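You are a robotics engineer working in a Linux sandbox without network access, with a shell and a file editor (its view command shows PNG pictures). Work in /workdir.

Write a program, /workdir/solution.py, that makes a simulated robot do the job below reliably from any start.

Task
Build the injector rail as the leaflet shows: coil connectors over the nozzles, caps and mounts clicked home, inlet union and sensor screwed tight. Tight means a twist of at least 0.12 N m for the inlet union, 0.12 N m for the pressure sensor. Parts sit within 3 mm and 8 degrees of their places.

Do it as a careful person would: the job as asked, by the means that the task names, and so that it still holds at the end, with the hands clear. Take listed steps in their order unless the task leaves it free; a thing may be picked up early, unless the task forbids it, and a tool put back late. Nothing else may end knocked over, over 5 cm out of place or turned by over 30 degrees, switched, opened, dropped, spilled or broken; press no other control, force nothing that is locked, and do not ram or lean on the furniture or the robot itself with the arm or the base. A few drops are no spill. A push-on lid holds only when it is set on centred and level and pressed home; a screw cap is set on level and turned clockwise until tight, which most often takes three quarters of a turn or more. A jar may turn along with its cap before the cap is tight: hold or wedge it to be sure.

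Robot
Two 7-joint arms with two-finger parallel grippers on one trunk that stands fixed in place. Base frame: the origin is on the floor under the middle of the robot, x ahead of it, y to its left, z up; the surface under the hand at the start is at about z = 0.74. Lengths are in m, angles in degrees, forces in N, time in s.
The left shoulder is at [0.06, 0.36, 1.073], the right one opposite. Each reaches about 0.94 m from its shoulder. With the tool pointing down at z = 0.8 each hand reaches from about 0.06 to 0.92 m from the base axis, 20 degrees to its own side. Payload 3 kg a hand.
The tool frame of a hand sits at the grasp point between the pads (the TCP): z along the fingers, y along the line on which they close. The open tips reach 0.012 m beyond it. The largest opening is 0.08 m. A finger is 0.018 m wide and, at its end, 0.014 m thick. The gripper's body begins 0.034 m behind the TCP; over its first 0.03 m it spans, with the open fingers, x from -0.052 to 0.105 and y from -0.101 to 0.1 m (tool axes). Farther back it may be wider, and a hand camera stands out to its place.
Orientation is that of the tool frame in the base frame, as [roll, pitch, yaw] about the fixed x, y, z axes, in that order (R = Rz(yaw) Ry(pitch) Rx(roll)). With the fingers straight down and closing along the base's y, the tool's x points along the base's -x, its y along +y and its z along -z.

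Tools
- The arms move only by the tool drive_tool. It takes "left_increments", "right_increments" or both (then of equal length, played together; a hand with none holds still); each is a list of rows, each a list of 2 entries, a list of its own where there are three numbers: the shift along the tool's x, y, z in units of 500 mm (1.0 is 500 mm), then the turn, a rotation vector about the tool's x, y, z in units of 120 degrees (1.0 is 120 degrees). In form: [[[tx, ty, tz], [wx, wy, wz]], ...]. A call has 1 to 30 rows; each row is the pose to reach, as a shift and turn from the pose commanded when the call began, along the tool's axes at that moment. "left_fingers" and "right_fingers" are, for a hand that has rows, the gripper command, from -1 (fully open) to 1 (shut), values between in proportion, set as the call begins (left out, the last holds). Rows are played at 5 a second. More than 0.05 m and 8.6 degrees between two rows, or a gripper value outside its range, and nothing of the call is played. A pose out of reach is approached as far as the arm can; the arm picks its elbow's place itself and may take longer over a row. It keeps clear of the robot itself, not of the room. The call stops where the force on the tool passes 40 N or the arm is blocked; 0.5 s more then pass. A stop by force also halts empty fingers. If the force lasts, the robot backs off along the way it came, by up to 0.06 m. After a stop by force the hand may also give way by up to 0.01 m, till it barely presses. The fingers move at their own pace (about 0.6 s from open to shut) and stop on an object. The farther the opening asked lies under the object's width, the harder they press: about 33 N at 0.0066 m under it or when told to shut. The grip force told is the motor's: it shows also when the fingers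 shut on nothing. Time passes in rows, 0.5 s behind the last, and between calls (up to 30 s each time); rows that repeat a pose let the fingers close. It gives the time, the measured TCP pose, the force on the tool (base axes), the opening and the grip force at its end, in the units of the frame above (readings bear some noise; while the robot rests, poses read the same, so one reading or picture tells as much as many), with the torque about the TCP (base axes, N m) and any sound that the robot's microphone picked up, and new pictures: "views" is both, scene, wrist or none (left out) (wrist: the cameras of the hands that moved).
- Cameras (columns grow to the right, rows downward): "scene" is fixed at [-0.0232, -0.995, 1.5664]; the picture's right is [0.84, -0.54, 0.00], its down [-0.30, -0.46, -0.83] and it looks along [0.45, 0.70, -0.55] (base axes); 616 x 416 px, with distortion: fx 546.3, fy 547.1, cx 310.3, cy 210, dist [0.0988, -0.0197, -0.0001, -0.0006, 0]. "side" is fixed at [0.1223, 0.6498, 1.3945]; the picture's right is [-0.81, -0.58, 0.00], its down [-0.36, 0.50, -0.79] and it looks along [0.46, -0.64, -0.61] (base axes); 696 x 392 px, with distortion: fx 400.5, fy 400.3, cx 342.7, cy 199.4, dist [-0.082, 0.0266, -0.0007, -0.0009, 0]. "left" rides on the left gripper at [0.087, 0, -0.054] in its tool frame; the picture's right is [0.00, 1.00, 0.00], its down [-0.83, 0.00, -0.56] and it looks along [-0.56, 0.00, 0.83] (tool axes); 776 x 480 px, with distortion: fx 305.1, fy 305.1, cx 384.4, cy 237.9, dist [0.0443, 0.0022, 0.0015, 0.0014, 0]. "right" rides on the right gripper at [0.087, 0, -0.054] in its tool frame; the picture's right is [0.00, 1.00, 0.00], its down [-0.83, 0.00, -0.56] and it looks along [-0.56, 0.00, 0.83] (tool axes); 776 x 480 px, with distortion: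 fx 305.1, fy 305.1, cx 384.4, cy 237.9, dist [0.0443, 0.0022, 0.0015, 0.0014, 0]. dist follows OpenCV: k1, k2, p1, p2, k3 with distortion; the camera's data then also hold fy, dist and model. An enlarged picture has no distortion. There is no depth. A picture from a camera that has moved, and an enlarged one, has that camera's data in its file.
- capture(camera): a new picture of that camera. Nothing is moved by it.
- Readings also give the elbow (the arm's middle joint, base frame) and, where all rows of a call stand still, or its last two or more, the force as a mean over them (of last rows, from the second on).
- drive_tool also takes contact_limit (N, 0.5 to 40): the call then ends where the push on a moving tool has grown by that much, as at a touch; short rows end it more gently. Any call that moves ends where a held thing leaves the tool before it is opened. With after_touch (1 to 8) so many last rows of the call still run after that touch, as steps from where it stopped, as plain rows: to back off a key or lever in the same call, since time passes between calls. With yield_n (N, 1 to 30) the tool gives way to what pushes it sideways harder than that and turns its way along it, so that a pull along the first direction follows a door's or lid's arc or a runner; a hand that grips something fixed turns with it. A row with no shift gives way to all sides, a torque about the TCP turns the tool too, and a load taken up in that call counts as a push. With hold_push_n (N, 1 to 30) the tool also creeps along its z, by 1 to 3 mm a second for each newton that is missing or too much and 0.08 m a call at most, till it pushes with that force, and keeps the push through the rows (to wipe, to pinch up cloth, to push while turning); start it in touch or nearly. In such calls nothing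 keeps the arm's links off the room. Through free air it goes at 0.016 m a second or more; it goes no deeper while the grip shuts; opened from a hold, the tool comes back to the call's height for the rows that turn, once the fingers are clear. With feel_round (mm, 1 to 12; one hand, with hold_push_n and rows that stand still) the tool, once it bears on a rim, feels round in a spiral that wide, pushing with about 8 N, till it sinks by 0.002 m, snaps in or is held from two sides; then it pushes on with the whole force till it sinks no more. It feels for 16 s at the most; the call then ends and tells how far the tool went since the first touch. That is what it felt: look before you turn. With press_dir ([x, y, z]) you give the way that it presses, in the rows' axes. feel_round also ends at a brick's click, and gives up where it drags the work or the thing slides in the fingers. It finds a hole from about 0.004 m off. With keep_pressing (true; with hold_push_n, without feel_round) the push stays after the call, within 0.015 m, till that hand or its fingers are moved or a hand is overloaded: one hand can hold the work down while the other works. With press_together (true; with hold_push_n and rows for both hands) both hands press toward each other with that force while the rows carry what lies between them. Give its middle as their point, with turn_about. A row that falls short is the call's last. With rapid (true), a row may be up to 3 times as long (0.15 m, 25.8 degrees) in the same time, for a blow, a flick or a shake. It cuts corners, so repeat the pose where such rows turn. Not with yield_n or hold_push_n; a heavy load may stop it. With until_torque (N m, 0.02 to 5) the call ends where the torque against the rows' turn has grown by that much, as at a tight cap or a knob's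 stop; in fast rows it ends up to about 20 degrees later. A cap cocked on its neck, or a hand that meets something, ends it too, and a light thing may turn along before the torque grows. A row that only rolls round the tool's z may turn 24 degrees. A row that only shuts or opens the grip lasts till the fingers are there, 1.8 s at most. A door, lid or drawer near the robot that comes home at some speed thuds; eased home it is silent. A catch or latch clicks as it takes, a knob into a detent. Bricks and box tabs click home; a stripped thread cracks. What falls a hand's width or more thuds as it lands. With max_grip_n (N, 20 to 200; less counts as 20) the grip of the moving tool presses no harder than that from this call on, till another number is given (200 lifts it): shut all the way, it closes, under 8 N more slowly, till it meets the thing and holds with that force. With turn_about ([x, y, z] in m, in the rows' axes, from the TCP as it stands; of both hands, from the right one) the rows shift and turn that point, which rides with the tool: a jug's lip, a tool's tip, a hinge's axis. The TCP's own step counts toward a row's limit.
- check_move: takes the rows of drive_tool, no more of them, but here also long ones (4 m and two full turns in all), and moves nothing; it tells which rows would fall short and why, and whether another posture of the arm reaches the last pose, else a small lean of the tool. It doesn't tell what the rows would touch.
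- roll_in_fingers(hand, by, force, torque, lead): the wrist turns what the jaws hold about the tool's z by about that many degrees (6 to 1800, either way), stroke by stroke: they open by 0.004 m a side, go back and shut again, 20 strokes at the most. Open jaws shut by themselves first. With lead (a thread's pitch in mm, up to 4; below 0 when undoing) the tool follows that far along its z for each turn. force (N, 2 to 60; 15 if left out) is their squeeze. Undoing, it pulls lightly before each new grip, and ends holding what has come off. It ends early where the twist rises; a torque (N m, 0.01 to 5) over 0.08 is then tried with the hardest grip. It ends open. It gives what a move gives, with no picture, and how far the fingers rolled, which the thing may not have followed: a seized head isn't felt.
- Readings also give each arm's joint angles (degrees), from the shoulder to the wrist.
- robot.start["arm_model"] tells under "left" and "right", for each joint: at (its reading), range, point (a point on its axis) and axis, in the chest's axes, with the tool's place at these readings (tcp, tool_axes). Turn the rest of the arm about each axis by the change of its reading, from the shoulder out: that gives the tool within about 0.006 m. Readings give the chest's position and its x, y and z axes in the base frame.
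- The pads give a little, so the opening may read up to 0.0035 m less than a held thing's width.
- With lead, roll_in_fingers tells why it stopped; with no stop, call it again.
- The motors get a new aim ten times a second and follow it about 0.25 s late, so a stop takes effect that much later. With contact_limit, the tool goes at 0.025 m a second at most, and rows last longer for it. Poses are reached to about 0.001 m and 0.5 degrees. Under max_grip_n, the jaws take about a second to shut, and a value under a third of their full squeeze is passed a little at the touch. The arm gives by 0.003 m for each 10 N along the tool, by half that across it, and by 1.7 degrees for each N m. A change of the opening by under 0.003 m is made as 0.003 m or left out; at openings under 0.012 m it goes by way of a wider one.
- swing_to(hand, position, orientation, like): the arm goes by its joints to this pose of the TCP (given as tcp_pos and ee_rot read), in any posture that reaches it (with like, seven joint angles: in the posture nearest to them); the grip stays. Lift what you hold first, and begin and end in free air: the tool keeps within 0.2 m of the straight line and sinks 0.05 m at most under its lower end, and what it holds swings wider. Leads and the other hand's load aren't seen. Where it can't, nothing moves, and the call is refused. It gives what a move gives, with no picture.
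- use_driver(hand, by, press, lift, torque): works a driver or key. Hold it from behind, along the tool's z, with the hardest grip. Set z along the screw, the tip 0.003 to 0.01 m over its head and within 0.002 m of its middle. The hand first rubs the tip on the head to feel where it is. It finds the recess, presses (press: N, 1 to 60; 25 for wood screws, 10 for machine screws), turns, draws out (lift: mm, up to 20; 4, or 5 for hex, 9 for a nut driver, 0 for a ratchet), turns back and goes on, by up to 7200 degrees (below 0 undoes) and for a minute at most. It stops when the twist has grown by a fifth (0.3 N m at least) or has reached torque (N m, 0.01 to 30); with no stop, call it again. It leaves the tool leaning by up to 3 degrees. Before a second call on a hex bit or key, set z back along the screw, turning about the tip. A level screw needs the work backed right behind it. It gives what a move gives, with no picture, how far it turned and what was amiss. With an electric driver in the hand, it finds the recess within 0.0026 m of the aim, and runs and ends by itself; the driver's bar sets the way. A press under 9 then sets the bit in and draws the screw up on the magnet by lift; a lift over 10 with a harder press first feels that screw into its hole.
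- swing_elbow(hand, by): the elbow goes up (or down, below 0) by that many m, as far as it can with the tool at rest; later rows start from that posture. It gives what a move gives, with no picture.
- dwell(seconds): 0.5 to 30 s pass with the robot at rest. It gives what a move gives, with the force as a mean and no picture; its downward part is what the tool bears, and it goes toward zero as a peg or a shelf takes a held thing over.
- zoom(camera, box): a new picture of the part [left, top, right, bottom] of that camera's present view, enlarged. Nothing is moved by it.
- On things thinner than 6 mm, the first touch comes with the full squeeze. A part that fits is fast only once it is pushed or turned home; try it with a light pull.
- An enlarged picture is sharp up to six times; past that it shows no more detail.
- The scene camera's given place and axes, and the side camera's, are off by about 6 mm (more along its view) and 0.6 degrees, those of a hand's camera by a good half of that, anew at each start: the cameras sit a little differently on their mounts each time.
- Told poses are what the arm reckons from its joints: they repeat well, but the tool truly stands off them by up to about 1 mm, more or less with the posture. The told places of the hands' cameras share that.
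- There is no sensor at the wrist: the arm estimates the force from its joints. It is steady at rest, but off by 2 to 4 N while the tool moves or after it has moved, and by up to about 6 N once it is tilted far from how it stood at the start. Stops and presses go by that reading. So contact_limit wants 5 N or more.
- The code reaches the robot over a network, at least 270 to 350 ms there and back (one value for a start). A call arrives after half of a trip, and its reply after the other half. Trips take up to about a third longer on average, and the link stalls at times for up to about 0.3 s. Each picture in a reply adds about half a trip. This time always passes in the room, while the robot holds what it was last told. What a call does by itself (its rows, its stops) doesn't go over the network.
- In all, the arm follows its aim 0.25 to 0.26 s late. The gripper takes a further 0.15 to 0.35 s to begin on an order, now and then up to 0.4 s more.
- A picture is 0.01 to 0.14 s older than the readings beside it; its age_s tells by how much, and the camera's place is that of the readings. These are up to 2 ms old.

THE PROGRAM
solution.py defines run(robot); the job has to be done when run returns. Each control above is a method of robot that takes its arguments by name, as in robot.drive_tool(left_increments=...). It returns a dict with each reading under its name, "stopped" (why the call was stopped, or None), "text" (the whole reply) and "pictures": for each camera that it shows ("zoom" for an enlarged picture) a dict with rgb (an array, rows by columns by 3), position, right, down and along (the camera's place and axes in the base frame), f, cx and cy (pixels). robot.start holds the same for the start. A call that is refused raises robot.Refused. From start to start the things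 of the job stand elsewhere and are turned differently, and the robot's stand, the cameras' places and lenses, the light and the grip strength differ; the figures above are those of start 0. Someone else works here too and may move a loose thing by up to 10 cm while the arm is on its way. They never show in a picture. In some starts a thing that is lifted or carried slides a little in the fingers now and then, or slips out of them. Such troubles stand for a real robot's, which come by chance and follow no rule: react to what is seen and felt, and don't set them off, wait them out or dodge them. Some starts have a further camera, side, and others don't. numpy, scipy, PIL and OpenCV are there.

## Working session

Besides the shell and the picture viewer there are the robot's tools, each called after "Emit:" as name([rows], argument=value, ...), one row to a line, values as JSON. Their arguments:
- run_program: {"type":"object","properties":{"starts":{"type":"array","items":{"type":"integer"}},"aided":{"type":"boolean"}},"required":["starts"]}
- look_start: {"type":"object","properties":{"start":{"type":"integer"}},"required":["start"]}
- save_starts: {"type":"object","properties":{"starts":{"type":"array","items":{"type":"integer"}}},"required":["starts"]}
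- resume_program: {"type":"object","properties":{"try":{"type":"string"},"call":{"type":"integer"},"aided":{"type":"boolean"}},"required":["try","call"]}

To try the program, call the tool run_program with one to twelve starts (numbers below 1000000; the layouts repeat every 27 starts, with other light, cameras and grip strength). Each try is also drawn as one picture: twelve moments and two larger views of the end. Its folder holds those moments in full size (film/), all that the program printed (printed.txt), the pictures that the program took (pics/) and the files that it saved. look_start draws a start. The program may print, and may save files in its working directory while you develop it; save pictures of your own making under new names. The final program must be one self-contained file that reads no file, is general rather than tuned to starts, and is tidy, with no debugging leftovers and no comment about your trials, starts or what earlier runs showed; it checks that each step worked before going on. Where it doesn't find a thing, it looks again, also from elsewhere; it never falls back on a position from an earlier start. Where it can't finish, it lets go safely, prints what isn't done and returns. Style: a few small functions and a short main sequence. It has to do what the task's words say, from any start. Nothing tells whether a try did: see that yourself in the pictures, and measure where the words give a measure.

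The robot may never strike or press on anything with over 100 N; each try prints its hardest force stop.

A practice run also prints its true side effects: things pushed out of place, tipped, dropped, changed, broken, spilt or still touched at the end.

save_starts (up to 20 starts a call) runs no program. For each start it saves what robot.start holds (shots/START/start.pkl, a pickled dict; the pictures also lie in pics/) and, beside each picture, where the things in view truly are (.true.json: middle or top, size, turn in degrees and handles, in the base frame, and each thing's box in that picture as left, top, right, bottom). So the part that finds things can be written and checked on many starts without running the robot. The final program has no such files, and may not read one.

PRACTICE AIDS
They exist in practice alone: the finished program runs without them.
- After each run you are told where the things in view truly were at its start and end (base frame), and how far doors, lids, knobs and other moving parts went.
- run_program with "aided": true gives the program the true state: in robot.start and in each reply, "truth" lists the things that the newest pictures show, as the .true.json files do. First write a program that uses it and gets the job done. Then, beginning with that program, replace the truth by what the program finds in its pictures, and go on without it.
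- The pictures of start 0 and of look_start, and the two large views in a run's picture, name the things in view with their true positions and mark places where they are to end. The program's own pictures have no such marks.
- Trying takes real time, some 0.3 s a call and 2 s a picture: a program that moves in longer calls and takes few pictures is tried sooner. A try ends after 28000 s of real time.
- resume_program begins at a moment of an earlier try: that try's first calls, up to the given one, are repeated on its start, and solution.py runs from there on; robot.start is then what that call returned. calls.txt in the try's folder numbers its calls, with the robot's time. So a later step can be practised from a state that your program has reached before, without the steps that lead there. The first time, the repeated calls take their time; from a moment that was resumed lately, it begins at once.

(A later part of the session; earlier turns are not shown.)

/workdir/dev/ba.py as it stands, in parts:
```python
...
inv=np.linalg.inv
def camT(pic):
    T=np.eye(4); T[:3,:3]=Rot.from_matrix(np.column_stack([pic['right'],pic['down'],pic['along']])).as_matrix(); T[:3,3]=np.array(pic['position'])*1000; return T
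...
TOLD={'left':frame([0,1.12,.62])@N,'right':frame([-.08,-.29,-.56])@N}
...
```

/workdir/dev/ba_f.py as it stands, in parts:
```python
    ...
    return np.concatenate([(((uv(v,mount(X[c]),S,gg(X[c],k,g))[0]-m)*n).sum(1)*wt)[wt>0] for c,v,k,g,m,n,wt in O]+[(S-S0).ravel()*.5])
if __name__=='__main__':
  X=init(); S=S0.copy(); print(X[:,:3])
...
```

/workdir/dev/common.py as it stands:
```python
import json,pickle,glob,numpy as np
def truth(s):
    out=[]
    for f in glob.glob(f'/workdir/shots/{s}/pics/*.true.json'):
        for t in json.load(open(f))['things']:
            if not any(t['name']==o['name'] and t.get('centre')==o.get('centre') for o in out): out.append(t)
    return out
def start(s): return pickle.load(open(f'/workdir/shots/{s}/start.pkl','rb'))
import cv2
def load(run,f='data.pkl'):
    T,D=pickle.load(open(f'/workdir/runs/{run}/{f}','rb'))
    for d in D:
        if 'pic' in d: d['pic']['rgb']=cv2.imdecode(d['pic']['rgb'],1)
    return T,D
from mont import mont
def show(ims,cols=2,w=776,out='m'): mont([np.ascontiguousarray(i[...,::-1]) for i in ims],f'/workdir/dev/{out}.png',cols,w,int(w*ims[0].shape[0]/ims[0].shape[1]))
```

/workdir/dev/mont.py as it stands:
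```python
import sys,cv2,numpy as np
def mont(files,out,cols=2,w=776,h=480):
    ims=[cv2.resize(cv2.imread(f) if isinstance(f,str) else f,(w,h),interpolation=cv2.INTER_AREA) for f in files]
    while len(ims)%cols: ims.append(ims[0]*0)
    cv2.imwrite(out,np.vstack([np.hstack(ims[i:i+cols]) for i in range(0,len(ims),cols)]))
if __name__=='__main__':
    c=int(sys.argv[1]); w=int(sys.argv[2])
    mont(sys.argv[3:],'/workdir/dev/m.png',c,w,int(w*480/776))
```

```bash
cd /workdir/dev; mkdir -p src; cat > src/a_geometry.py <<'E'
"""Builds the injector rail: mounts, union and sensor, plungers, coils, caps.

Things are found by fitting their shapes to the hand cameras' pictures. A part that lies on
its side is stood up by passing it from one hand to the other.
Lengths are in mm and angles in degrees; a pose is a 4 x 4 matrix.
"""
import copy
import itertools
from dataclasses import dataclass
from functools import cached_property

import cv2
import numpy as np
from numpy.linalg import inv, norm
from scipy import ndimage
from scipy.spatial import ConvexHull
from scipy.spatial.transform import Rotation

X, Y, Z = np.eye(3)
TABLE = 740.0


class Setback(Exception):
    """A step did not work."""


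# ---------------------------------------------------------------- geometry

def pose(shift=(0, 0, 0), turn=(0, 0, 0)):
    matrix = np.eye(4)
    matrix[:3, :3] = cv2.Rodrigues(np.radians(np.array(turn, float)))[0]
    matrix[:3, 3] = shift
    return matrix


def place(matrix):
    return matrix[:3, 3].copy()


def axis(matrix, index=2):
    return matrix[:3, index].copy()


def rotvec(matrix):
    return Rotation.from_matrix(matrix[:3, :3]).as_rotvec(degrees=True)


def apply(matrix, points):
    return np.asarray(points) @ matrix[:3, :3].T + matrix[:3, 3]


def moved(matrix, shift=(0, 0, 0), turn=(0, 0, 0)):
    """The pose shifted, and turned about its own origin, along the outer axes."""
    return pose(place(matrix) + shift, turn) @ pose(-place(matrix)) @ matrix


def unit(vectors):
    return vectors / (norm(vectors, axis=-1, keepdims=True) + 1e-12)


def angle(a, b):
    return np.degrees(np.arccos(np.clip(unit(a) @ unit(b), -1, 1)))


def bearing(vector):
    return np.degrees(np.arctan2(vector[1], vector[0]))


def wrap(degrees):
    return (degrees + 180) % 360 - 180


def ramp(values, zero, one):
    return np.clip((values - zero) / (one - zero), 0, 1)


def box(xs, ys, zs):
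    return np.array(list(itertools.product(xs, ys, zs)), float)


def lathe(*profile, at=(0, 0), sides=32):
    """Corners of a convex turned piece, from its (height, radius) profile."""
    turns = np.arange(sides) * 2 * np.pi / sides
    return np.array([(at[0] + r * np.cos(t), at[1] + r * np.sin(t), z)
                     for z, r in profile for t in turns])


def edge_samples(hull, step):
    """Rows of point, direction and the normals of the two faces, along a convex piece's edges."""
    rows = []
    for face, others in enumerate(hull.neighbors):
        for corner, other in enumerate(others):
            normals = hull.equations[[face, other], :3]
            if other > face and normals[0] @ normals[1] < 0.9999:
                a, b = hull.points[np.delete(hull.simplices[face], corner)]
                count = max(1, round(norm(b - a) / step))
                rows += [[a + (b - a) * (k + 0.5) / count, unit(b - a), *normals]
                         for k in range(count)]
    return rows


def skin_samples(hull, step):
    """Rows of point and normal, spread over a convex piece's faces."""
    triangles = hull.points[hull.simplices]
    sides = triangles[:, 1:] - triangles[:, :1]
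    area = np.cumsum(norm(np.cross(sides[:, 0], sides[:, 1]), axis=1)) / 2
    faces = np.searchsorted(area, np.arange(step ** 2 / 2, area[-1], step ** 2))
    shares = np.random.default_rng(0).dirichlet([1, 1, 1], len(faces))
    return np.stack([np.einsum("ij,ijk->ik", shares, triangles[faces]),
                     hull.equations[faces, :3]], axis=1)


class Shape:
    """A body made of convex pieces, each given as (colour, corners)."""

    def __init__(self, *pieces, step=1.5):
        hulls = [ConvexHull(corners) for _, corners in pieces]
        skins = [skin_samples(hull, 2 * step) for hull in hulls]
        self.step = step
        self.pieces = [corners for _, corners in pieces]
        self.planes = [np.unique(hull.equations.round(4), axis=0) for hull in hulls]
        self.edges = np.array([row for hull in hulls for row in edge_samples(hull, step)])
        self.skin = np.vstack(skins)
        self.colours = np.repeat([colour for colour, _ in pieces], [len(s) for s in skins])
        self.corners = np.vstack(self.pieces)
        self.cloud = np.vstack([self.corners, self.skin[:, 0]])
        self.middle = (self.corners.min(0) + self.corners.max(0)) / 2
        self.radius = norm(self.corners - self.middle, axis=1).max()

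    def hides(self, points, eye, skin=0.9):
        """Which points lie behind or inside the body, as seen from the eye."""
        hidden = np.zeros(len(points), bool)
        for planes in self.planes:
            near = points @ planes[:, :3].T + planes[:, 3] + skin
            far = planes[:, :3] @ eye + planes[:, 3] + skin
            cut = near / (near - far + 1e-9)
            enter = np.where(near > far, cut, 0).max(1, initial=0)
            hidden |= enter < np.where(near < far, cut, 1).min(1, initial=1)
        return hidden

    def outline(self, eye):
        """Points, directions and weights of the edges in sight; creases count less than rims."""
        facing = np.einsum("ijk,ik->ij", self.edges[:, 2:], eye - self.edges[:, 0]) > 0
        sharp = np.einsum("ij,ij->i", self.edges[:, 2], self.edges[:, 3]) < 0.9
        weights = np.where(facing.all(1), 0.5 * sharp, facing.any(1))
        seen = np.flatnonzero(weights)
        seen = seen[~self.hides(self.edges[seen, 0], eye)]
        return self.edges[seen, 0], self.edges[seen, 1], weights[seen]

    def face(self, eye, count=120):
        """Points, colours and apparent sizes of some patches of the surface in sight."""
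        sizes = np.einsum("ij,ij->i", self.skin[:, 1], unit(eye - self.skin[:, 0]))
        seen = np.flatnonzero(sizes > 0.3)
        seen = seen[::1 + len(seen) // count]
        seen = seen[~self.hides(self.skin[seen, 0], eye)]
        return self.skin[seen, 0], self.colours[seen], sizes[seen]

E
cat > src/b_shapes.py <<'E'

# ---------------------------------------------------------------- the things of the job

TUBES = [(x, -11.5) for x in (-51, -17, 17, 51)]
PORTS = [(-96, -11.5), (96, -11.5)]
SOCKETS = [(-62, 35.6), (62, 35.6)]

RAIL = Shape(
    ("grey", box((-111.6, 111.6), (-33.4, 50.3), (0, 2.6))),
    ("grey", box((-108, 108), (-28, 5), (2.6, 19.5))),
    ("grey", box((-75.2, 75.2), (-28.1, 5.1), (2.6, 26.2))),
    *[("steel", lathe((26.2, 7.4), (62, 7.4), at=at)) for at in TUBES],
    *[("black", lathe((61.7, 0), (61.8, 5.5), at=at)) for at in TUBES],
    *[("grey", lathe((19.5, 10.9), (27.3, 10.9), at=at)) for at in PORTS],
    *[("black", lathe((26.4, 0), (26.5, 5.5), at=at)) for at in PORTS],
    *[("grey", lathe((2.6, 10.8), (12, 10.8), at=at)) for at in SOCKETS],
    *[("steel", lathe((11.1, 0), (11.2, 6.05), at=at)) for at in SOCKETS],
    *[("brass", apply(pose((x, -28, 14), 90 * X), lathe((0, 3.2), (22.5, 2.8), sides=16)))
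      for x, _ in TUBES],
    step=3)
PLATE = Shape(
    ("grey", box((-87, 87), (-51, 51), (0, 14))),
    *[("black", lathe((13.9, 0), (14, 5.7), at=(x, y), sides=16))
      for x in (-63, -21, 21, 63) for y in (-28, 28)],
    step=3)
MOUNT = Shape(
    ("black", lathe((0, 4.2), (1.2, 5.4), (8, 5.4))),
    ("black", lathe((8, 9.2), (8.8, 10), (24.5, 10))),
    ("steel", lathe((24.5, 10), (26, 10))),
    ("steel", lathe((26, 2.9), (36.2, 2.9), (37, 2.1), sides=16)))
UNION = Shape(
    ("brass", lathe((0, 4.2), (1, 5.1), (7, 5.1))),
    ("brass", lathe((7, 11.5), (18, 11.5), sides=6)),
    ("brass", lathe((18, 5.5), (35, 6), (40, 4.8))))
SENSOR = Shape(
    ("brass", lathe((0, 4.2), (1, 5.1), (7, 5.1))),
    ("blue", lathe((7, 10.5), (8, 11.5), (25, 11.5), (27, 9.5))),
    ("black", lathe((27, 7.5), (38, 7.5), (39, 6.5))))
PLUNGER = Shape(
    ("black", lathe((0, 4.6), (0.3, 4.9), (1.5, 4.9))),
    ("steel", lathe((1.5, 4.9), (33.1, 4.9), (34, 4))))
COIL = Shape(
    ("red", lathe((0, 12.2), (0.8, 13), (27.2, 13), (28, 12.2))),
    ("red", lathe((27.9, 0), (28, 8))),
    ("steel", box((-9, 9), (11.5, 14.3), (0.5, 28))),
    ("black", box((-8.8, 8.8), (-25.8, -11), (13, 27))))
CAP = Shape(("black", lathe((0, 10.6), (0.5, 11), (14.5, 11), (16, 9.6))))

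E
cat > src/c_vision.py <<'E'

# ---------------------------------------------------------------- fitting shapes to pictures

def gradients(rgb, blur):
    """The colour gradient's structure tensor (xx, xy, yy) at each pixel."""
    dy, dx = np.gradient(cv2.GaussianBlur(rgb.astype(np.float32), (0, 0), blur), axis=(0, 1))
    return np.dstack([(dx * dx).sum(2), (dx * dy).sum(2), (dy * dy).sum(2)])


def edge_power(tensor, nx, ny):
    """The squared gradient along a direction, where it mainly runs that way."""
    along = tensor[..., 0] * nx * nx + 2 * tensor[..., 1] * nx * ny + tensor[..., 2] * ny * ny
    return np.maximum(along - 4 * (tensor[..., 0] + tensor[..., 2] - along), 0)


class View:
    """A picture without distortion, and the pose of its camera."""

    def __init__(self, rgb, focal, centre, camera):
        self.rgb, self.focal, self.centre, self.camera = rgb, focal, np.array(centre), camera
        self.eye = place(camera)
        self.size = np.array(rgb.shape[1::-1])
        self.screens = []

    def project(self, points):
        local = (points - self.eye) @ self.camera[:3, :3]
        return local[..., :2] / np.maximum(local[..., 2:], 1) * self.focal + self.centre

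    def onto(self, pixels, point, normal=Z):
        """Where the pixels' rays meet a plane."""
        rays = (pixels - self.centre) / self.focal @ self.camera[:3, :2].T + axis(self.camera)
        return self.eye + rays * ((point - self.eye) @ normal / (rays @ normal))[..., None]

    def scale(self, point):
        return self.focal / max((point - self.eye) @ axis(self.camera), 50)

    def shows(self, points):
        """Which points are in the frame and not behind one of the screens (shape, pose)."""
        pixels = self.project(points)
        seen = ((pixels > 2) & (pixels < self.size - 3)).all(1)
        for shape, at in self.screens:
            seen &= ~shape.hides(apply(inv(at), points), apply(inv(at), self.eye), skin=-0.5)
        return seen

    def outline(self, shape, at):
        """Points, pixels, picture normals and weights of a shape's edges in sight."""
        points, directions, weights = shape.outline(apply(inv(at), self.eye))
        points, directions = apply(at, points), directions @ at[:3, :3].T
        pixels = self.project(points)
        normals = unit(self.project(points + 0.1 * directions) - pixels)[:, ::-1] * [1, -1]
        seen = self.shows(points)
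        return points[seen], pixels[seen], normals[seen], weights[seen]

    def silhouette(self, shape, at):
        mask = np.zeros(self.rgb.shape[:2], np.uint8)
        for corners in shape.pieces:
            pixels = self.project(apply(at, corners)).clip(-5000, 5000).round().astype(np.int32)
            cv2.fillConvexPoly(mask, cv2.convexHull(pixels), 1)
        return mask

    def shrunk(self, factor):
        rgb = cv2.resize(self.rgb, None, fx=factor, fy=factor, interpolation=cv2.INTER_AREA)
        view = View(rgb, self.focal * factor, (self.centre + 0.5) * factor - 0.5, self.camera)
        view.screens = self.screens
        return view

    @cached_property
    def tensor(self):
        return gradients(self.rgb, 1.2)

    @cached_property
    def colours(self):
        """How well each pixel matches each colour (0 to 1), judged against the wood near it."""
        logs = np.log(cv2.GaussianBlur(self.rgb.astype(np.float32), (0, 0), 0.8) + 8)
        tint = np.dstack([logs[..., 0] - logs[..., 1], logs[..., 1] - logs[..., 2], logs.mean(2)])
        red, yellow, light = tint.transpose(2, 0, 1)
        wooden = ((0.01 < red) & (red < 0.36) & (0.13 < yellow) & (yellow < 0.52)
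                  & (red < 1.05 * yellow) & (light > 4))
        usual = np.median(tint[wooden], axis=0) if wooden.mean() > 0.05 else (0.15, 0.27, 5)
        width = int(70 * self.focal / max(self.eye[2] - TABLE, 150))
        wood = ((cv2.blur(tint * wooden[..., None], (width, width)) + 0.1 * np.float32(usual))
                / (cv2.blur(np.float32(wooden), (width, width)) + 0.1)[..., None])
        red, yellow, light = (tint - wood).transpose(2, 0, 1)
        reddish = ramp(red - np.maximum(yellow, 0), 0.1, 0.3)
        blue = ramp(-red - yellow, 0.7, 0.95)
        brass = ramp(yellow, 0.08, 0.22) * (1 - reddish)
        plain = 1 - np.maximum.reduce([reddish, blue, brass])
        grey = ramp(-yellow / wood[..., 1], 0.25, 0.55) * plain
        return {"red": reddish, "blue": blue, "brass": brass, "grey": grey,
                "black": ramp(-light + 0.25 * grey, 0.45, 0.85) * plain,
                "steel": np.maximum(grey, ramp(-light, 0.15, 0.45) * plain),
                "wood": wooden * plain * (1 - grey) * ramp(light, -0.5, -0.3)}


def search(view, shape, guesses, reach, normal=Z):
    """Slides each guessed pose along a plane to where edges and colours fit best; best first."""
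    middle = apply(guesses[0], shape.middle)
    view = view.shrunk(min(1, 2.4 / shape.step / view.scale(middle)))
    span = int(reach * view.scale(middle)) + 1
    tensor = gradients(view.rgb, 0.7)
    powers = [edge_power(tensor, np.cos(t), np.sin(t)) for t in np.arange(12) * np.pi / 12]
    layers = [cv2.blur(cv2.dilate(p / (p + 200), np.ones((2, 2))), (2, 2), anchor=(0, 0))
              for p in powers] + list(view.colours.values())
    layers = np.pad(np.float32(layers), ((0, 0), (span, span), (span, span)), constant_values=0.2)
    windows = np.lib.stride_tricks.sliding_window_view(layers, (2 * span + 1,) * 2, axis=(1, 2))
    layer_of = {colour: 12 + k for k, colour in enumerate(view.colours)}

    def votes(layer, pixels, weights):
        every = slice(None, None, 1 + len(pixels) // 200)
        columns, rows = pixels[every].round().astype(int).T
        return np.tensordot(np.float32(weights[every] / (weights[every].sum() + 1)),
                            windows[np.array(layer, int)[every], rows, columns], 1)

    found = []
    for guess in guesses:
        _, pixels, normals, weights = view.outline(shape, guess)
        score = 0.6 * votes(np.round(bearing(normals.T) / 15) % 12, pixels, weights)
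        points, colours, sizes = shape.face(apply(inv(guess), view.eye))
        seen = view.shows(apply(guess, points))
        score += 0.4 * votes([layer_of[colour] for colour in colours[seen]],
                             view.project(apply(guess, points[seen])), sizes[seen])
        offset = np.array(np.unravel_index(score.argmax(), score.shape))[::-1] - span
        middle = apply(guess, shape.middle)
        shift = view.onto(view.project(middle) + offset, middle, normal) - middle
        found.append((score.max(), moved(guess, shift)))
    return sorted(found, key=lambda entry: -entry[0])


def edge_peaks(view, shape, at, reach):
    """Per outline point: how it moves with the pose, and the picture's edges across it."""
    points, pixels, normals, weights = view.outline(shape, at)
    scale = view.scale(apply(at, shape.middle))
    offsets = np.linspace(-reach, reach, 41)
    if not len(points):
        return np.zeros((0, 6)), np.zeros((0, 39)), np.zeros((0, 39)), weights
    lines = np.float32(pixels[:, None] + normals[:, None] * offsets[:, None] * scale)
    tensor = cv2.remap(view.tensor, lines[..., 0], lines[..., 1], cv2.INTER_CUBIC)
    power = edge_power(tensor, normals[:, :1], normals[:, 1:])
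    before, here, after = power[:, :-2], power[:, 1:-1], power[:, 2:]
    strengths = ((here > before) & (here >= after)) * here / (here + 12 + 0.1 * power.max(1)[:, None])
    between = np.clip((before - after) / (2 * (before - 2 * here + after) - 1e-6), -0.5, 0.5)
    pull = np.stack([((view.project(points + 0.01 * way) - pixels) * normals).sum(1)
                     for way in np.eye(3)], axis=1) / (0.01 * scale)
    motion = np.hstack([pull, np.radians(np.cross(points - apply(at, shape.middle), pull))])
    return motion, offsets[1:-1] + between * reach / 20, strengths, weights


def refine(views, shape, start, slack, widths=(0.9, 0.55, 0.3, 0.2)):
    """Draws a pose onto the pictures' edges. Gives the share of edges that were met, and the pose.

    slack is how far it may well be off: three shifts and three turns, along the outer axes.
    """
    middle = apply(start, shape.middle)
    stiffness = np.diag(1 / np.square(slack, dtype=float))
    change, at = np.zeros(6), start
    for width in widths:
        width = max(width, 0.7 / views[0].scale(middle))
        motion, offsets, strengths, weights = (
            np.concatenate(column)
            for column in zip(*[edge_peaks(view, shape, at, 3.5 * width) for view in views]))
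        step = np.zeros(6)
        for _ in range(12):
            votes = strengths * np.exp(-0.5 * ((offsets - (motion @ step)[:, None]) / width) ** 2)
            met = votes.sum(1)
            rows = motion.T * weights / (met + 0.15) / (8 * width ** 2)
            step = np.linalg.solve(rows * met @ motion + stiffness,
                                   rows @ (votes * offsets).sum(1) - stiffness @ change)
        change += step
        at = pose(middle + change[:3], change[3:]) @ pose(-middle) @ start
    return np.minimum(met, 1) @ weights / (weights.sum() + 5), at


def colour_match(view, shape, at):
    points, colours, sizes = shape.face(apply(inv(at), view.eye))
    seen = view.shows(apply(at, points))
    pixels = view.project(apply(at, points[seen])).round().astype(int)
    matches = [view.colours[colour][row, column]
               for colour, (column, row) in zip(colours[seen], pixels)]
    return matches @ sizes[seen] / (sizes[seen].sum() + 0.5)


def fit(view, shape, guesses, reach, slack, normal=Z):
    """The best fit near any of the guessed poses, as (score from 0 to 1, pose)."""
    found = search(view, shape, guesses, reach, normal)
    if reach > 25:
        again = [moved(at, turn=turn * normal) for _, at in found[:4] for turn in (-2, 0, 2)]
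        found = search(view, shape, again, 8, normal)
    fits = [refine([view], shape, at, slack) for score, at in found[:4] if score > found[0][0] - 0.06]
    return max(((0.65 * met + 0.35 * colour_match(view, shape, at), at) for met, at in fits),
               key=lambda entry: entry[0])


class Fingers:
    """Straight edges of the fully open fingers in the tool frame, to calibrate the camera by."""

    middle = np.zeros(3)
    lines = np.array([
        [(6.30, 41.51, 11.73), (6.75, 51.04, 11.64)], [(8.43, 54.39, 9.36), (8.75, 54.29, -4.81)],
        [(8.65, 55.44, -5.18), (10.20, 65.17, -22.01)], [(5.34, 40.08, 12.36), (2.27, 40.0, 12.41)],
        [(-9.28, 48.19, -5.87), (-10.42, 56.40, -20.06)], [(8.62, 49.46, -5.83), (8.54, 49.51, 8.7)],
        [(-9.32, 39.79, -4.90), (-9.54, 47.36, -4.99)], [(-9.05, 40.1, -5.26), (-9.06, 40.0, 1.68)],
        [(8.64, 48.09, -5.57), (-8.8, 48.07, -5.6)], [(-3.27, 52.01, -23.08), (-10.79, 51.66, -23.55)]])

    def outline(self, eye):
        lines = np.vstack([self.lines, self.lines * (1, -1, 1)])
        points = np.linspace(lines[:, 0], lines[:, 1], 16)[1:-1]
        directions = np.broadcast_to(unit(lines[:, 1] - lines[:, 0]), points.shape)
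        return points.reshape(-1, 3), directions.reshape(-1, 3), np.ones(points.size // 3)

    def find(self, views):
        """Where the fingers seem to stand in views taken in the tool frame: (score, pose)."""
        shifts = np.mgrid[-13:13:0.8, -10:10:0.8, -13:13:0.8].reshape(3, -1).T
        score = 0
        for view in views:
            view = view.shrunk(0.25)
            tensor = cv2.blur(view.tensor, (2, 2))
            points, _, normals, _ = view.outline(self, np.eye(4))
            for point, normal in zip(points[::3], normals[::3]):
                columns, rows = view.project(point + shifts).clip(0, view.size - 1).round().astype(int).T
                power = edge_power(tensor[rows, columns], *normal)
                score = score + power / (power + 200)
        return refine(views, self, pose(shifts[score.argmax()]), (5, 5, 5, 0.5, 0.5, 0.5),
                      widths=(0.7, 0.4, 0.25, 0.12, 0.1))

E
cat > build.sh <<'E'
#!/bin/bash
cd /workdir/dev; cat src/[a-y]_*.py > sol.py
E
chmod +x build.sh; ./build.sh
cat > t_cal.py <<'E'
from common import *
import ba,os,time
from sol import *
np.set_printoptions(precision=2,suppress=True,linewidth=150)
def mk(d,M,tool=True):
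    p=d['pic']; T=ba.camT(p)@inv(ba.TOLD[d['hand']]) if tool else np.eye(4)
    return View(p['rgb'],p['f'],(p['cx'],p['cy']),T@M)
if __name__=='__main__':
  C={}
  for r in sorted(r for r in os.listdir('../runs') if r[:3] in('006','007')):
    T,D=load(r); o=''
    for h in('right','left'):
        vs=[mk(d,ba.TOLD[h],0) for d in D if d['tag']=='finger' and d['hand']==h][-2:]
        t=time.time(); s,F=Fingers().find(vs); C[r,h]=inv(F)@ba.TOLD[h]
        o+=f' {s:.2f} {place(F)} {rotvec(F)}'
    print(r,o)
  print(time.time()-t)
  pickle.dump(C,open('cal.pkl','wb'))
E
python3 t_cal.py
```

```text
006_start2  0.85 [ 0.18  2.09 -0.66] [ 0.29  0.07 -0.2 ] 0.83 [ 0.7  -0.39 -1.94] [ 0.36 -0.22 -0.12]
006_start25  0.84 [-1.46  0.98  5.  ] [ 0.15 -0.14  0.08] 0.85 [-1.09 -1.59  4.3 ] [-0.33 -0.4   0.32]
006_start48  0.85 [-1.92  1.08  6.45] [ 0.03  0.31 -0.05] 0.78 [ 0.02 -2.15 -5.21] [-0.18 -0.09 -0.03]
006_start52  0.80 [-4.93 -1.65  3.39] [-0.17  0.07  0.01] 0.84 [-5.95  3.63  1.88] [ 0.13  0.   -0.22]
007_start109  0.80 [-2.09  1.64  0.5 ] [-0.04  0.21  0.1 ] 0.78 [-0.27 -1.73  8.8 ] [-0.06  0.19  0.04]
007_start111  0.80 [ 0.05  0.77 -2.76] [-0.01  0.15  0.16] 0.79 [-0.62  1.98 -0.9 ] [-0.01 -0.05  0.13]
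007_start112  0.76 [-4.03  0.    3.43] [0.11 0.58 0.5 ] 0.81 [-1.39 -0.24  0.44] [-0.18 -0.15  0.18]
007_start115  0.79 [ 1.17  2.16 -4.07] [ 0.28  0.14 -0.  ] 0.75 [-0.14  0.29 -2.35] [-0.1   0.01 -0.18]
007_start117  0.81 [ 1.47 -0.13 -3.66] [-0.04  0.04 -0.42] 0.80 [-2.86  4.61  1.08] [-0.4  -0.16  0.45]
007_start120  0.82 [ 0.27 -0.48 -1.66] [ 0.3   0.03 -0.03] 0.77 [-5.31 -0.39  7.12] [-0.15  0.5   0.21]
007_start122  0.80 [-0.38 -3.21 -0.33] [ 0.26  0.16 -0.06] 0.74 [-0.19 -0.3  -3.99] [ 0.11 -0.29  0.09]
007_start124  0.77 [-3.52 -1.84  3.62] [ 0.3   0.19 -0.04] 0.76 [-3.7   2.4   4.56] [ 0.11  0.08 -0.  ]
007_start125  0.76 [-0.49 -0.27 -0.7 ] [0.19 0.09 0.06] 0.78 [ 0.22 -1.11  5.75] [-0.01  0.27  0.15]
007_start128  0.82 [ 1.79 -1.31 -6.41] [-0.1   0.11  0.13] 0.70 [-1.09  0.06  3.19] [ 0.11  0.43 -0.11]
007_start131  0.78 [ 5.13 -0.94 -5.22] [ 0.12  0.24 -0.02] 0.77 [ 5.03  1.9  -0.37] [-0.09  0.44  0.15]
007_start134  0.81 [ 0.78  2.31 -3.88] [-0.25  0.05  0.18] 0.81 [-1.38  2.52 -0.48] [-0.17  0.07  0.21]
0.21575188636779785
```

```bash
cd /workdir && ls -la dev dev/src && cat dev/build.sh && cat dev/src/a_geometry.py dev/src/b_shapes.py
```

```text
dev:
total 12156
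drwxr-xr-x 3 agent agent    4096 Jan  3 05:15 .
drwxr-xr-x 7 agent agent    4096 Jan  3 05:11 ..
-rw-r--r-- 1 agent agent    2342 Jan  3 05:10 ba.py
-rw-r--r-- 1 agent agent    2718 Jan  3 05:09 ba_f.py
-rw-r--r-- 1 agent agent    4536 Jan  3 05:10 ba_r.py
-rwxr-xr-x 1 agent agent      57 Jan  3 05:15 build.sh
-rw-r--r-- 1 agent agent    5648 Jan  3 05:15 cal.pkl
-rw-r--r-- 1 agent agent     759 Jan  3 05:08 common.py
-rw-r--r-- 1 agent agent    1184 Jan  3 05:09 f.pkl
-rw-r--r-- 1 agent agent    2987 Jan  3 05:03 lib0.py
-rw-r--r-- 1 agent agent 2129861 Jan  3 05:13 m.png
-rw-r--r-- 1 agent agent 3889826 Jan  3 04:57 m0.png
-rw-r--r-- 1 agent agent 2537601 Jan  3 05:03 m1.png
-rw-r--r-- 1 agent agent 3803322 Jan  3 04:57 m2.png
-rw-r--r-- 1 agent agent     449 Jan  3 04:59 mont.py
-rw-r--r-- 1 agent agent   19984 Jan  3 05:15 sol.py
drwxr-xr-x 2 agent agent    4096 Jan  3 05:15 src
-rw-r--r-- 1 agent agent     715 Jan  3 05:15 t_cal.py

dev/src:
total 32
drwxr-xr-x 2 agent agent  4096 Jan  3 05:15 .
drwxr-xr-x 3 agent agent  4096 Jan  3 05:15 ..
-rw-r--r-- 1 agent agent  5844 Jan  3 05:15 a_geometry.py
-rw-r--r-- 1 agent agent  2205 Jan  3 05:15 b_shapes.py
-rw-r--r-- 1 agent agent 11935 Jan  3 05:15 c_vision.py
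#!/bin/bash
cd /workdir/dev; cat src/[a-y]_*.py > sol.py
"""Builds the injector rail: mounts, union and sensor, plungers, coils, caps.

Things are found by fitting their shapes to the hand cameras' pictures. A part that lies on
its side is stood up by passing it from one hand to the other.
Lengths are in mm and angles in degrees; a pose is a 4 x 4 matrix.
"""
import copy
import itertools
from dataclasses import dataclass
from functools import cached_property

import cv2
import numpy as np
from numpy.linalg import inv, norm
from scipy import ndimage
from scipy.spatial import ConvexHull
from scipy.spatial.transform import Rotation

X, Y, Z = np.eye(3)
TABLE = 740.0


class Setback(Exception):
    """A step did not work."""


# ---------------------------------------------------------------- geometry

def pose(shift=(0, 0, 0), turn=(0, 0, 0)):
    matrix = np.eye(4)
    matrix[:3, :3] = cv2.Rodrigues(np.radians(np.array(turn, float)))[0]
    matrix[:3, 3] = shift
    return matrix


def place(matrix):
    return matrix[:3, 3].copy()


def axis(matrix, index=2):
    return matrix[:3, index].copy()


def rotvec(matrix):
    return Rotation.from_matrix(matrix[:3, :3]).as_rotvec(degrees=True)


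def apply(matrix, points):
    return np.asarray(points) @ matrix[:3, :3].T + matrix[:3, 3]


def moved(matrix, shift=(0, 0, 0), turn=(0, 0, 0)):
    """The pose shifted, and turned about its own origin, along the outer axes."""
    return pose(place(matrix) + shift, turn) @ pose(-place(matrix)) @ matrix


def unit(vectors):
    return vectors / (norm(vectors, axis=-1, keepdims=True) + 1e-12)


def angle(a, b):
    return np.degrees(np.arccos(np.clip(unit(a) @ unit(b), -1, 1)))


def bearing(vector):
    return np.degrees(np.arctan2(vector[1], vector[0]))


def wrap(degrees):
    return (degrees + 180) % 360 - 180


def ramp(values, zero, one):
    return np.clip((values - zero) / (one - zero), 0, 1)


def box(xs, ys, zs):
    return np.array(list(itertools.product(xs, ys, zs)), float)


def lathe(*profile, at=(0, 0), sides=32):
    """Corners of a convex turned piece, from its (height, radius) profile."""
    turns = np.arange(sides) * 2 * np.pi / sides
    return np.array([(at[0] + r * np.cos(t), at[1] + r * np.sin(t), z)
                     for z, r in profile for t in turns])


def edge_samples(hull, step):
    """Rows of point, direction and the normals of the two faces, along a convex piece's edges."""
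    rows = []
    for face, others in enumerate(hull.neighbors):
        for corner, other in enumerate(others):
            normals = hull.equations[[face, other], :3]
            if other > face and normals[0] @ normals[1] < 0.9999:
                a, b = hull.points[np.delete(hull.simplices[face], corner)]
                count = max(1, round(norm(b - a) / step))
                rows += [[a + (b - a) * (k + 0.5) / count, unit(b - a), *normals]
                         for k in range(count)]
    return rows


def skin_samples(hull, step):
    """Rows of point and normal, spread over a convex piece's faces."""
    triangles = hull.points[hull.simplices]
    sides = triangles[:, 1:] - triangles[:, :1]
    area = np.cumsum(norm(np.cross(sides[:, 0], sides[:, 1]), axis=1)) / 2
    faces = np.searchsorted(area, np.arange(step ** 2 / 2, area[-1], step ** 2))
    shares = np.random.default_rng(0).dirichlet([1, 1, 1], len(faces))
    return np.stack([np.einsum("ij,ijk->ik", shares, triangles[faces]),
                     hull.equations[faces, :3]], axis=1)


class Shape:
    """A body made of convex pieces, each given as (colour, corners)."""

    def __init__(self, *pieces, step=1.5):
        hulls = [ConvexHull(corners) for _, corners in pieces]
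        skins = [skin_samples(hull, 2 * step) for hull in hulls]
        self.step = step
        self.pieces = [corners for _, corners in pieces]
        self.planes = [np.unique(hull.equations.round(4), axis=0) for hull in hulls]
        self.edges = np.array([row for hull in hulls for row in edge_samples(hull, step)])
        self.skin = np.vstack(skins)
        self.colours = np.repeat([colour for colour, _ in pieces], [len(s) for s in skins])
        self.corners = np.vstack(self.pieces)
        self.cloud = np.vstack([self.corners, self.skin[:, 0]])
        self.middle = (self.corners.min(0) + self.corners.max(0)) / 2
        self.radius = norm(self.corners - self.middle, axis=1).max()

    def hides(self, points, eye, skin=0.9):
        """Which points lie behind or inside the body, as seen from the eye."""
        hidden = np.zeros(len(points), bool)
        for planes in self.planes:
            near = points @ planes[:, :3].T + planes[:, 3] + skin
            far = planes[:, :3] @ eye + planes[:, 3] + skin
            cut = near / (near - far + 1e-9)
            enter = np.where(near > far, cut, 0).max(1, initial=0)
            hidden |= enter < np.where(near < far, cut, 1).min(1, initial=1)
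        return hidden

    def outline(self, eye):
        """Points, directions and weights of the edges in sight; creases count less than rims."""
        facing = np.einsum("ijk,ik->ij", self.edges[:, 2:], eye - self.edges[:, 0]) > 0
        sharp = np.einsum("ij,ij->i", self.edges[:, 2], self.edges[:, 3]) < 0.9
        weights = np.where(facing.all(1), 0.5 * sharp, facing.any(1))
        seen = np.flatnonzero(weights)
        seen = seen[~self.hides(self.edges[seen, 0], eye)]
        return self.edges[seen, 0], self.edges[seen, 1], weights[seen]

    def face(self, eye, count=120):
        """Points, colours and apparent sizes of some patches of the surface in sight."""
        sizes = np.einsum("ij,ij->i", self.skin[:, 1], unit(eye - self.skin[:, 0]))
        seen = np.flatnonzero(sizes > 0.3)
        seen = seen[::1 + len(seen) // count]
        seen = seen[~self.hides(self.skin[seen, 0], eye)]
        return self.skin[seen, 0], self.colours[seen], sizes[seen]


# ---------------------------------------------------------------- the things of the job

TUBES = [(x, -11.5) for x in (-51, -17, 17, 51)]
PORTS = [(-96, -11.5), (96, -11.5)]
SOCKETS = [(-62, 35.6), (62, 35.6)]

RAIL = Shape(
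    ("grey", box((-111.6, 111.6), (-33.4, 50.3), (0, 2.6))),
    ("grey", box((-108, 108), (-28, 5), (2.6, 19.5))),
    ("grey", box((-75.2, 75.2), (-28.1, 5.1), (2.6, 26.2))),
    *[("steel", lathe((26.2, 7.4), (62, 7.4), at=at)) for at in TUBES],
    *[("black", lathe((61.7, 0), (61.8, 5.5), at=at)) for at in TUBES],
    *[("grey", lathe((19.5, 10.9), (27.3, 10.9), at=at)) for at in PORTS],
    *[("black", lathe((26.4, 0), (26.5, 5.5), at=at)) for at in PORTS],
    *[("grey", lathe((2.6, 10.8), (12, 10.8), at=at)) for at in SOCKETS],
    *[("steel", lathe((11.1, 0), (11.2, 6.05), at=at)) for at in SOCKETS],
    *[("brass", apply(pose((x, -28, 14), 90 * X), lathe((0, 3.2), (22.5, 2.8), sides=16)))
      for x, _ in TUBES],
    step=3)
PLATE = Shape(
    ("grey", box((-87, 87), (-51, 51), (0, 14))),
    *[("black", lathe((13.9, 0), (14, 5.7), at=(x, y), sides=16))
      for x in (-63, -21, 21, 63) for y in (-28, 28)],
    step=3)
MOUNT = Shape(
    ("black", lathe((0, 4.2), (1.2, 5.4), (8, 5.4))),
    ("black", lathe((8, 9.2), (8.8, 10), (24.5, 10))),
    ("steel", lathe((24.5, 10), (26, 10))),
    ("steel", lathe((26, 2.9), (36.2, 2.9), (37, 2.1), sides=16)))
UNION = Shape(
    ("brass", lathe((0, 4.2), (1, 5.1), (7, 5.1))),
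    ("brass", lathe((7, 11.5), (18, 11.5), sides=6)),
    ("brass", lathe((18, 5.5), (35, 6), (40, 4.8))))
SENSOR = Shape(
    ("brass", lathe((0, 4.2), (1, 5.1), (7, 5.1))),
    ("blue", lathe((7, 10.5), (8, 11.5), (25, 11.5), (27, 9.5))),
    ("black", lathe((27, 7.5), (38, 7.5), (39, 6.5))))
PLUNGER = Shape(
    ("black", lathe((0, 4.6), (0.3, 4.9), (1.5, 4.9))),
    ("steel", lathe((1.5, 4.9), (33.1, 4.9), (34, 4))))
COIL = Shape(
    ("red", lathe((0, 12.2), (0.8, 13), (27.2, 13), (28, 12.2))),
    ("red", lathe((27.9, 0), (28, 8))),
    ("steel", box((-9, 9), (11.5, 14.3), (0.5, 28))),
    ("black", box((-8.8, 8.8), (-25.8, -11), (13, 27))))
CAP = Shape(("black", lathe((0, 10.6), (0.5, 11), (14.5, 11), (16, 9.6))))
```

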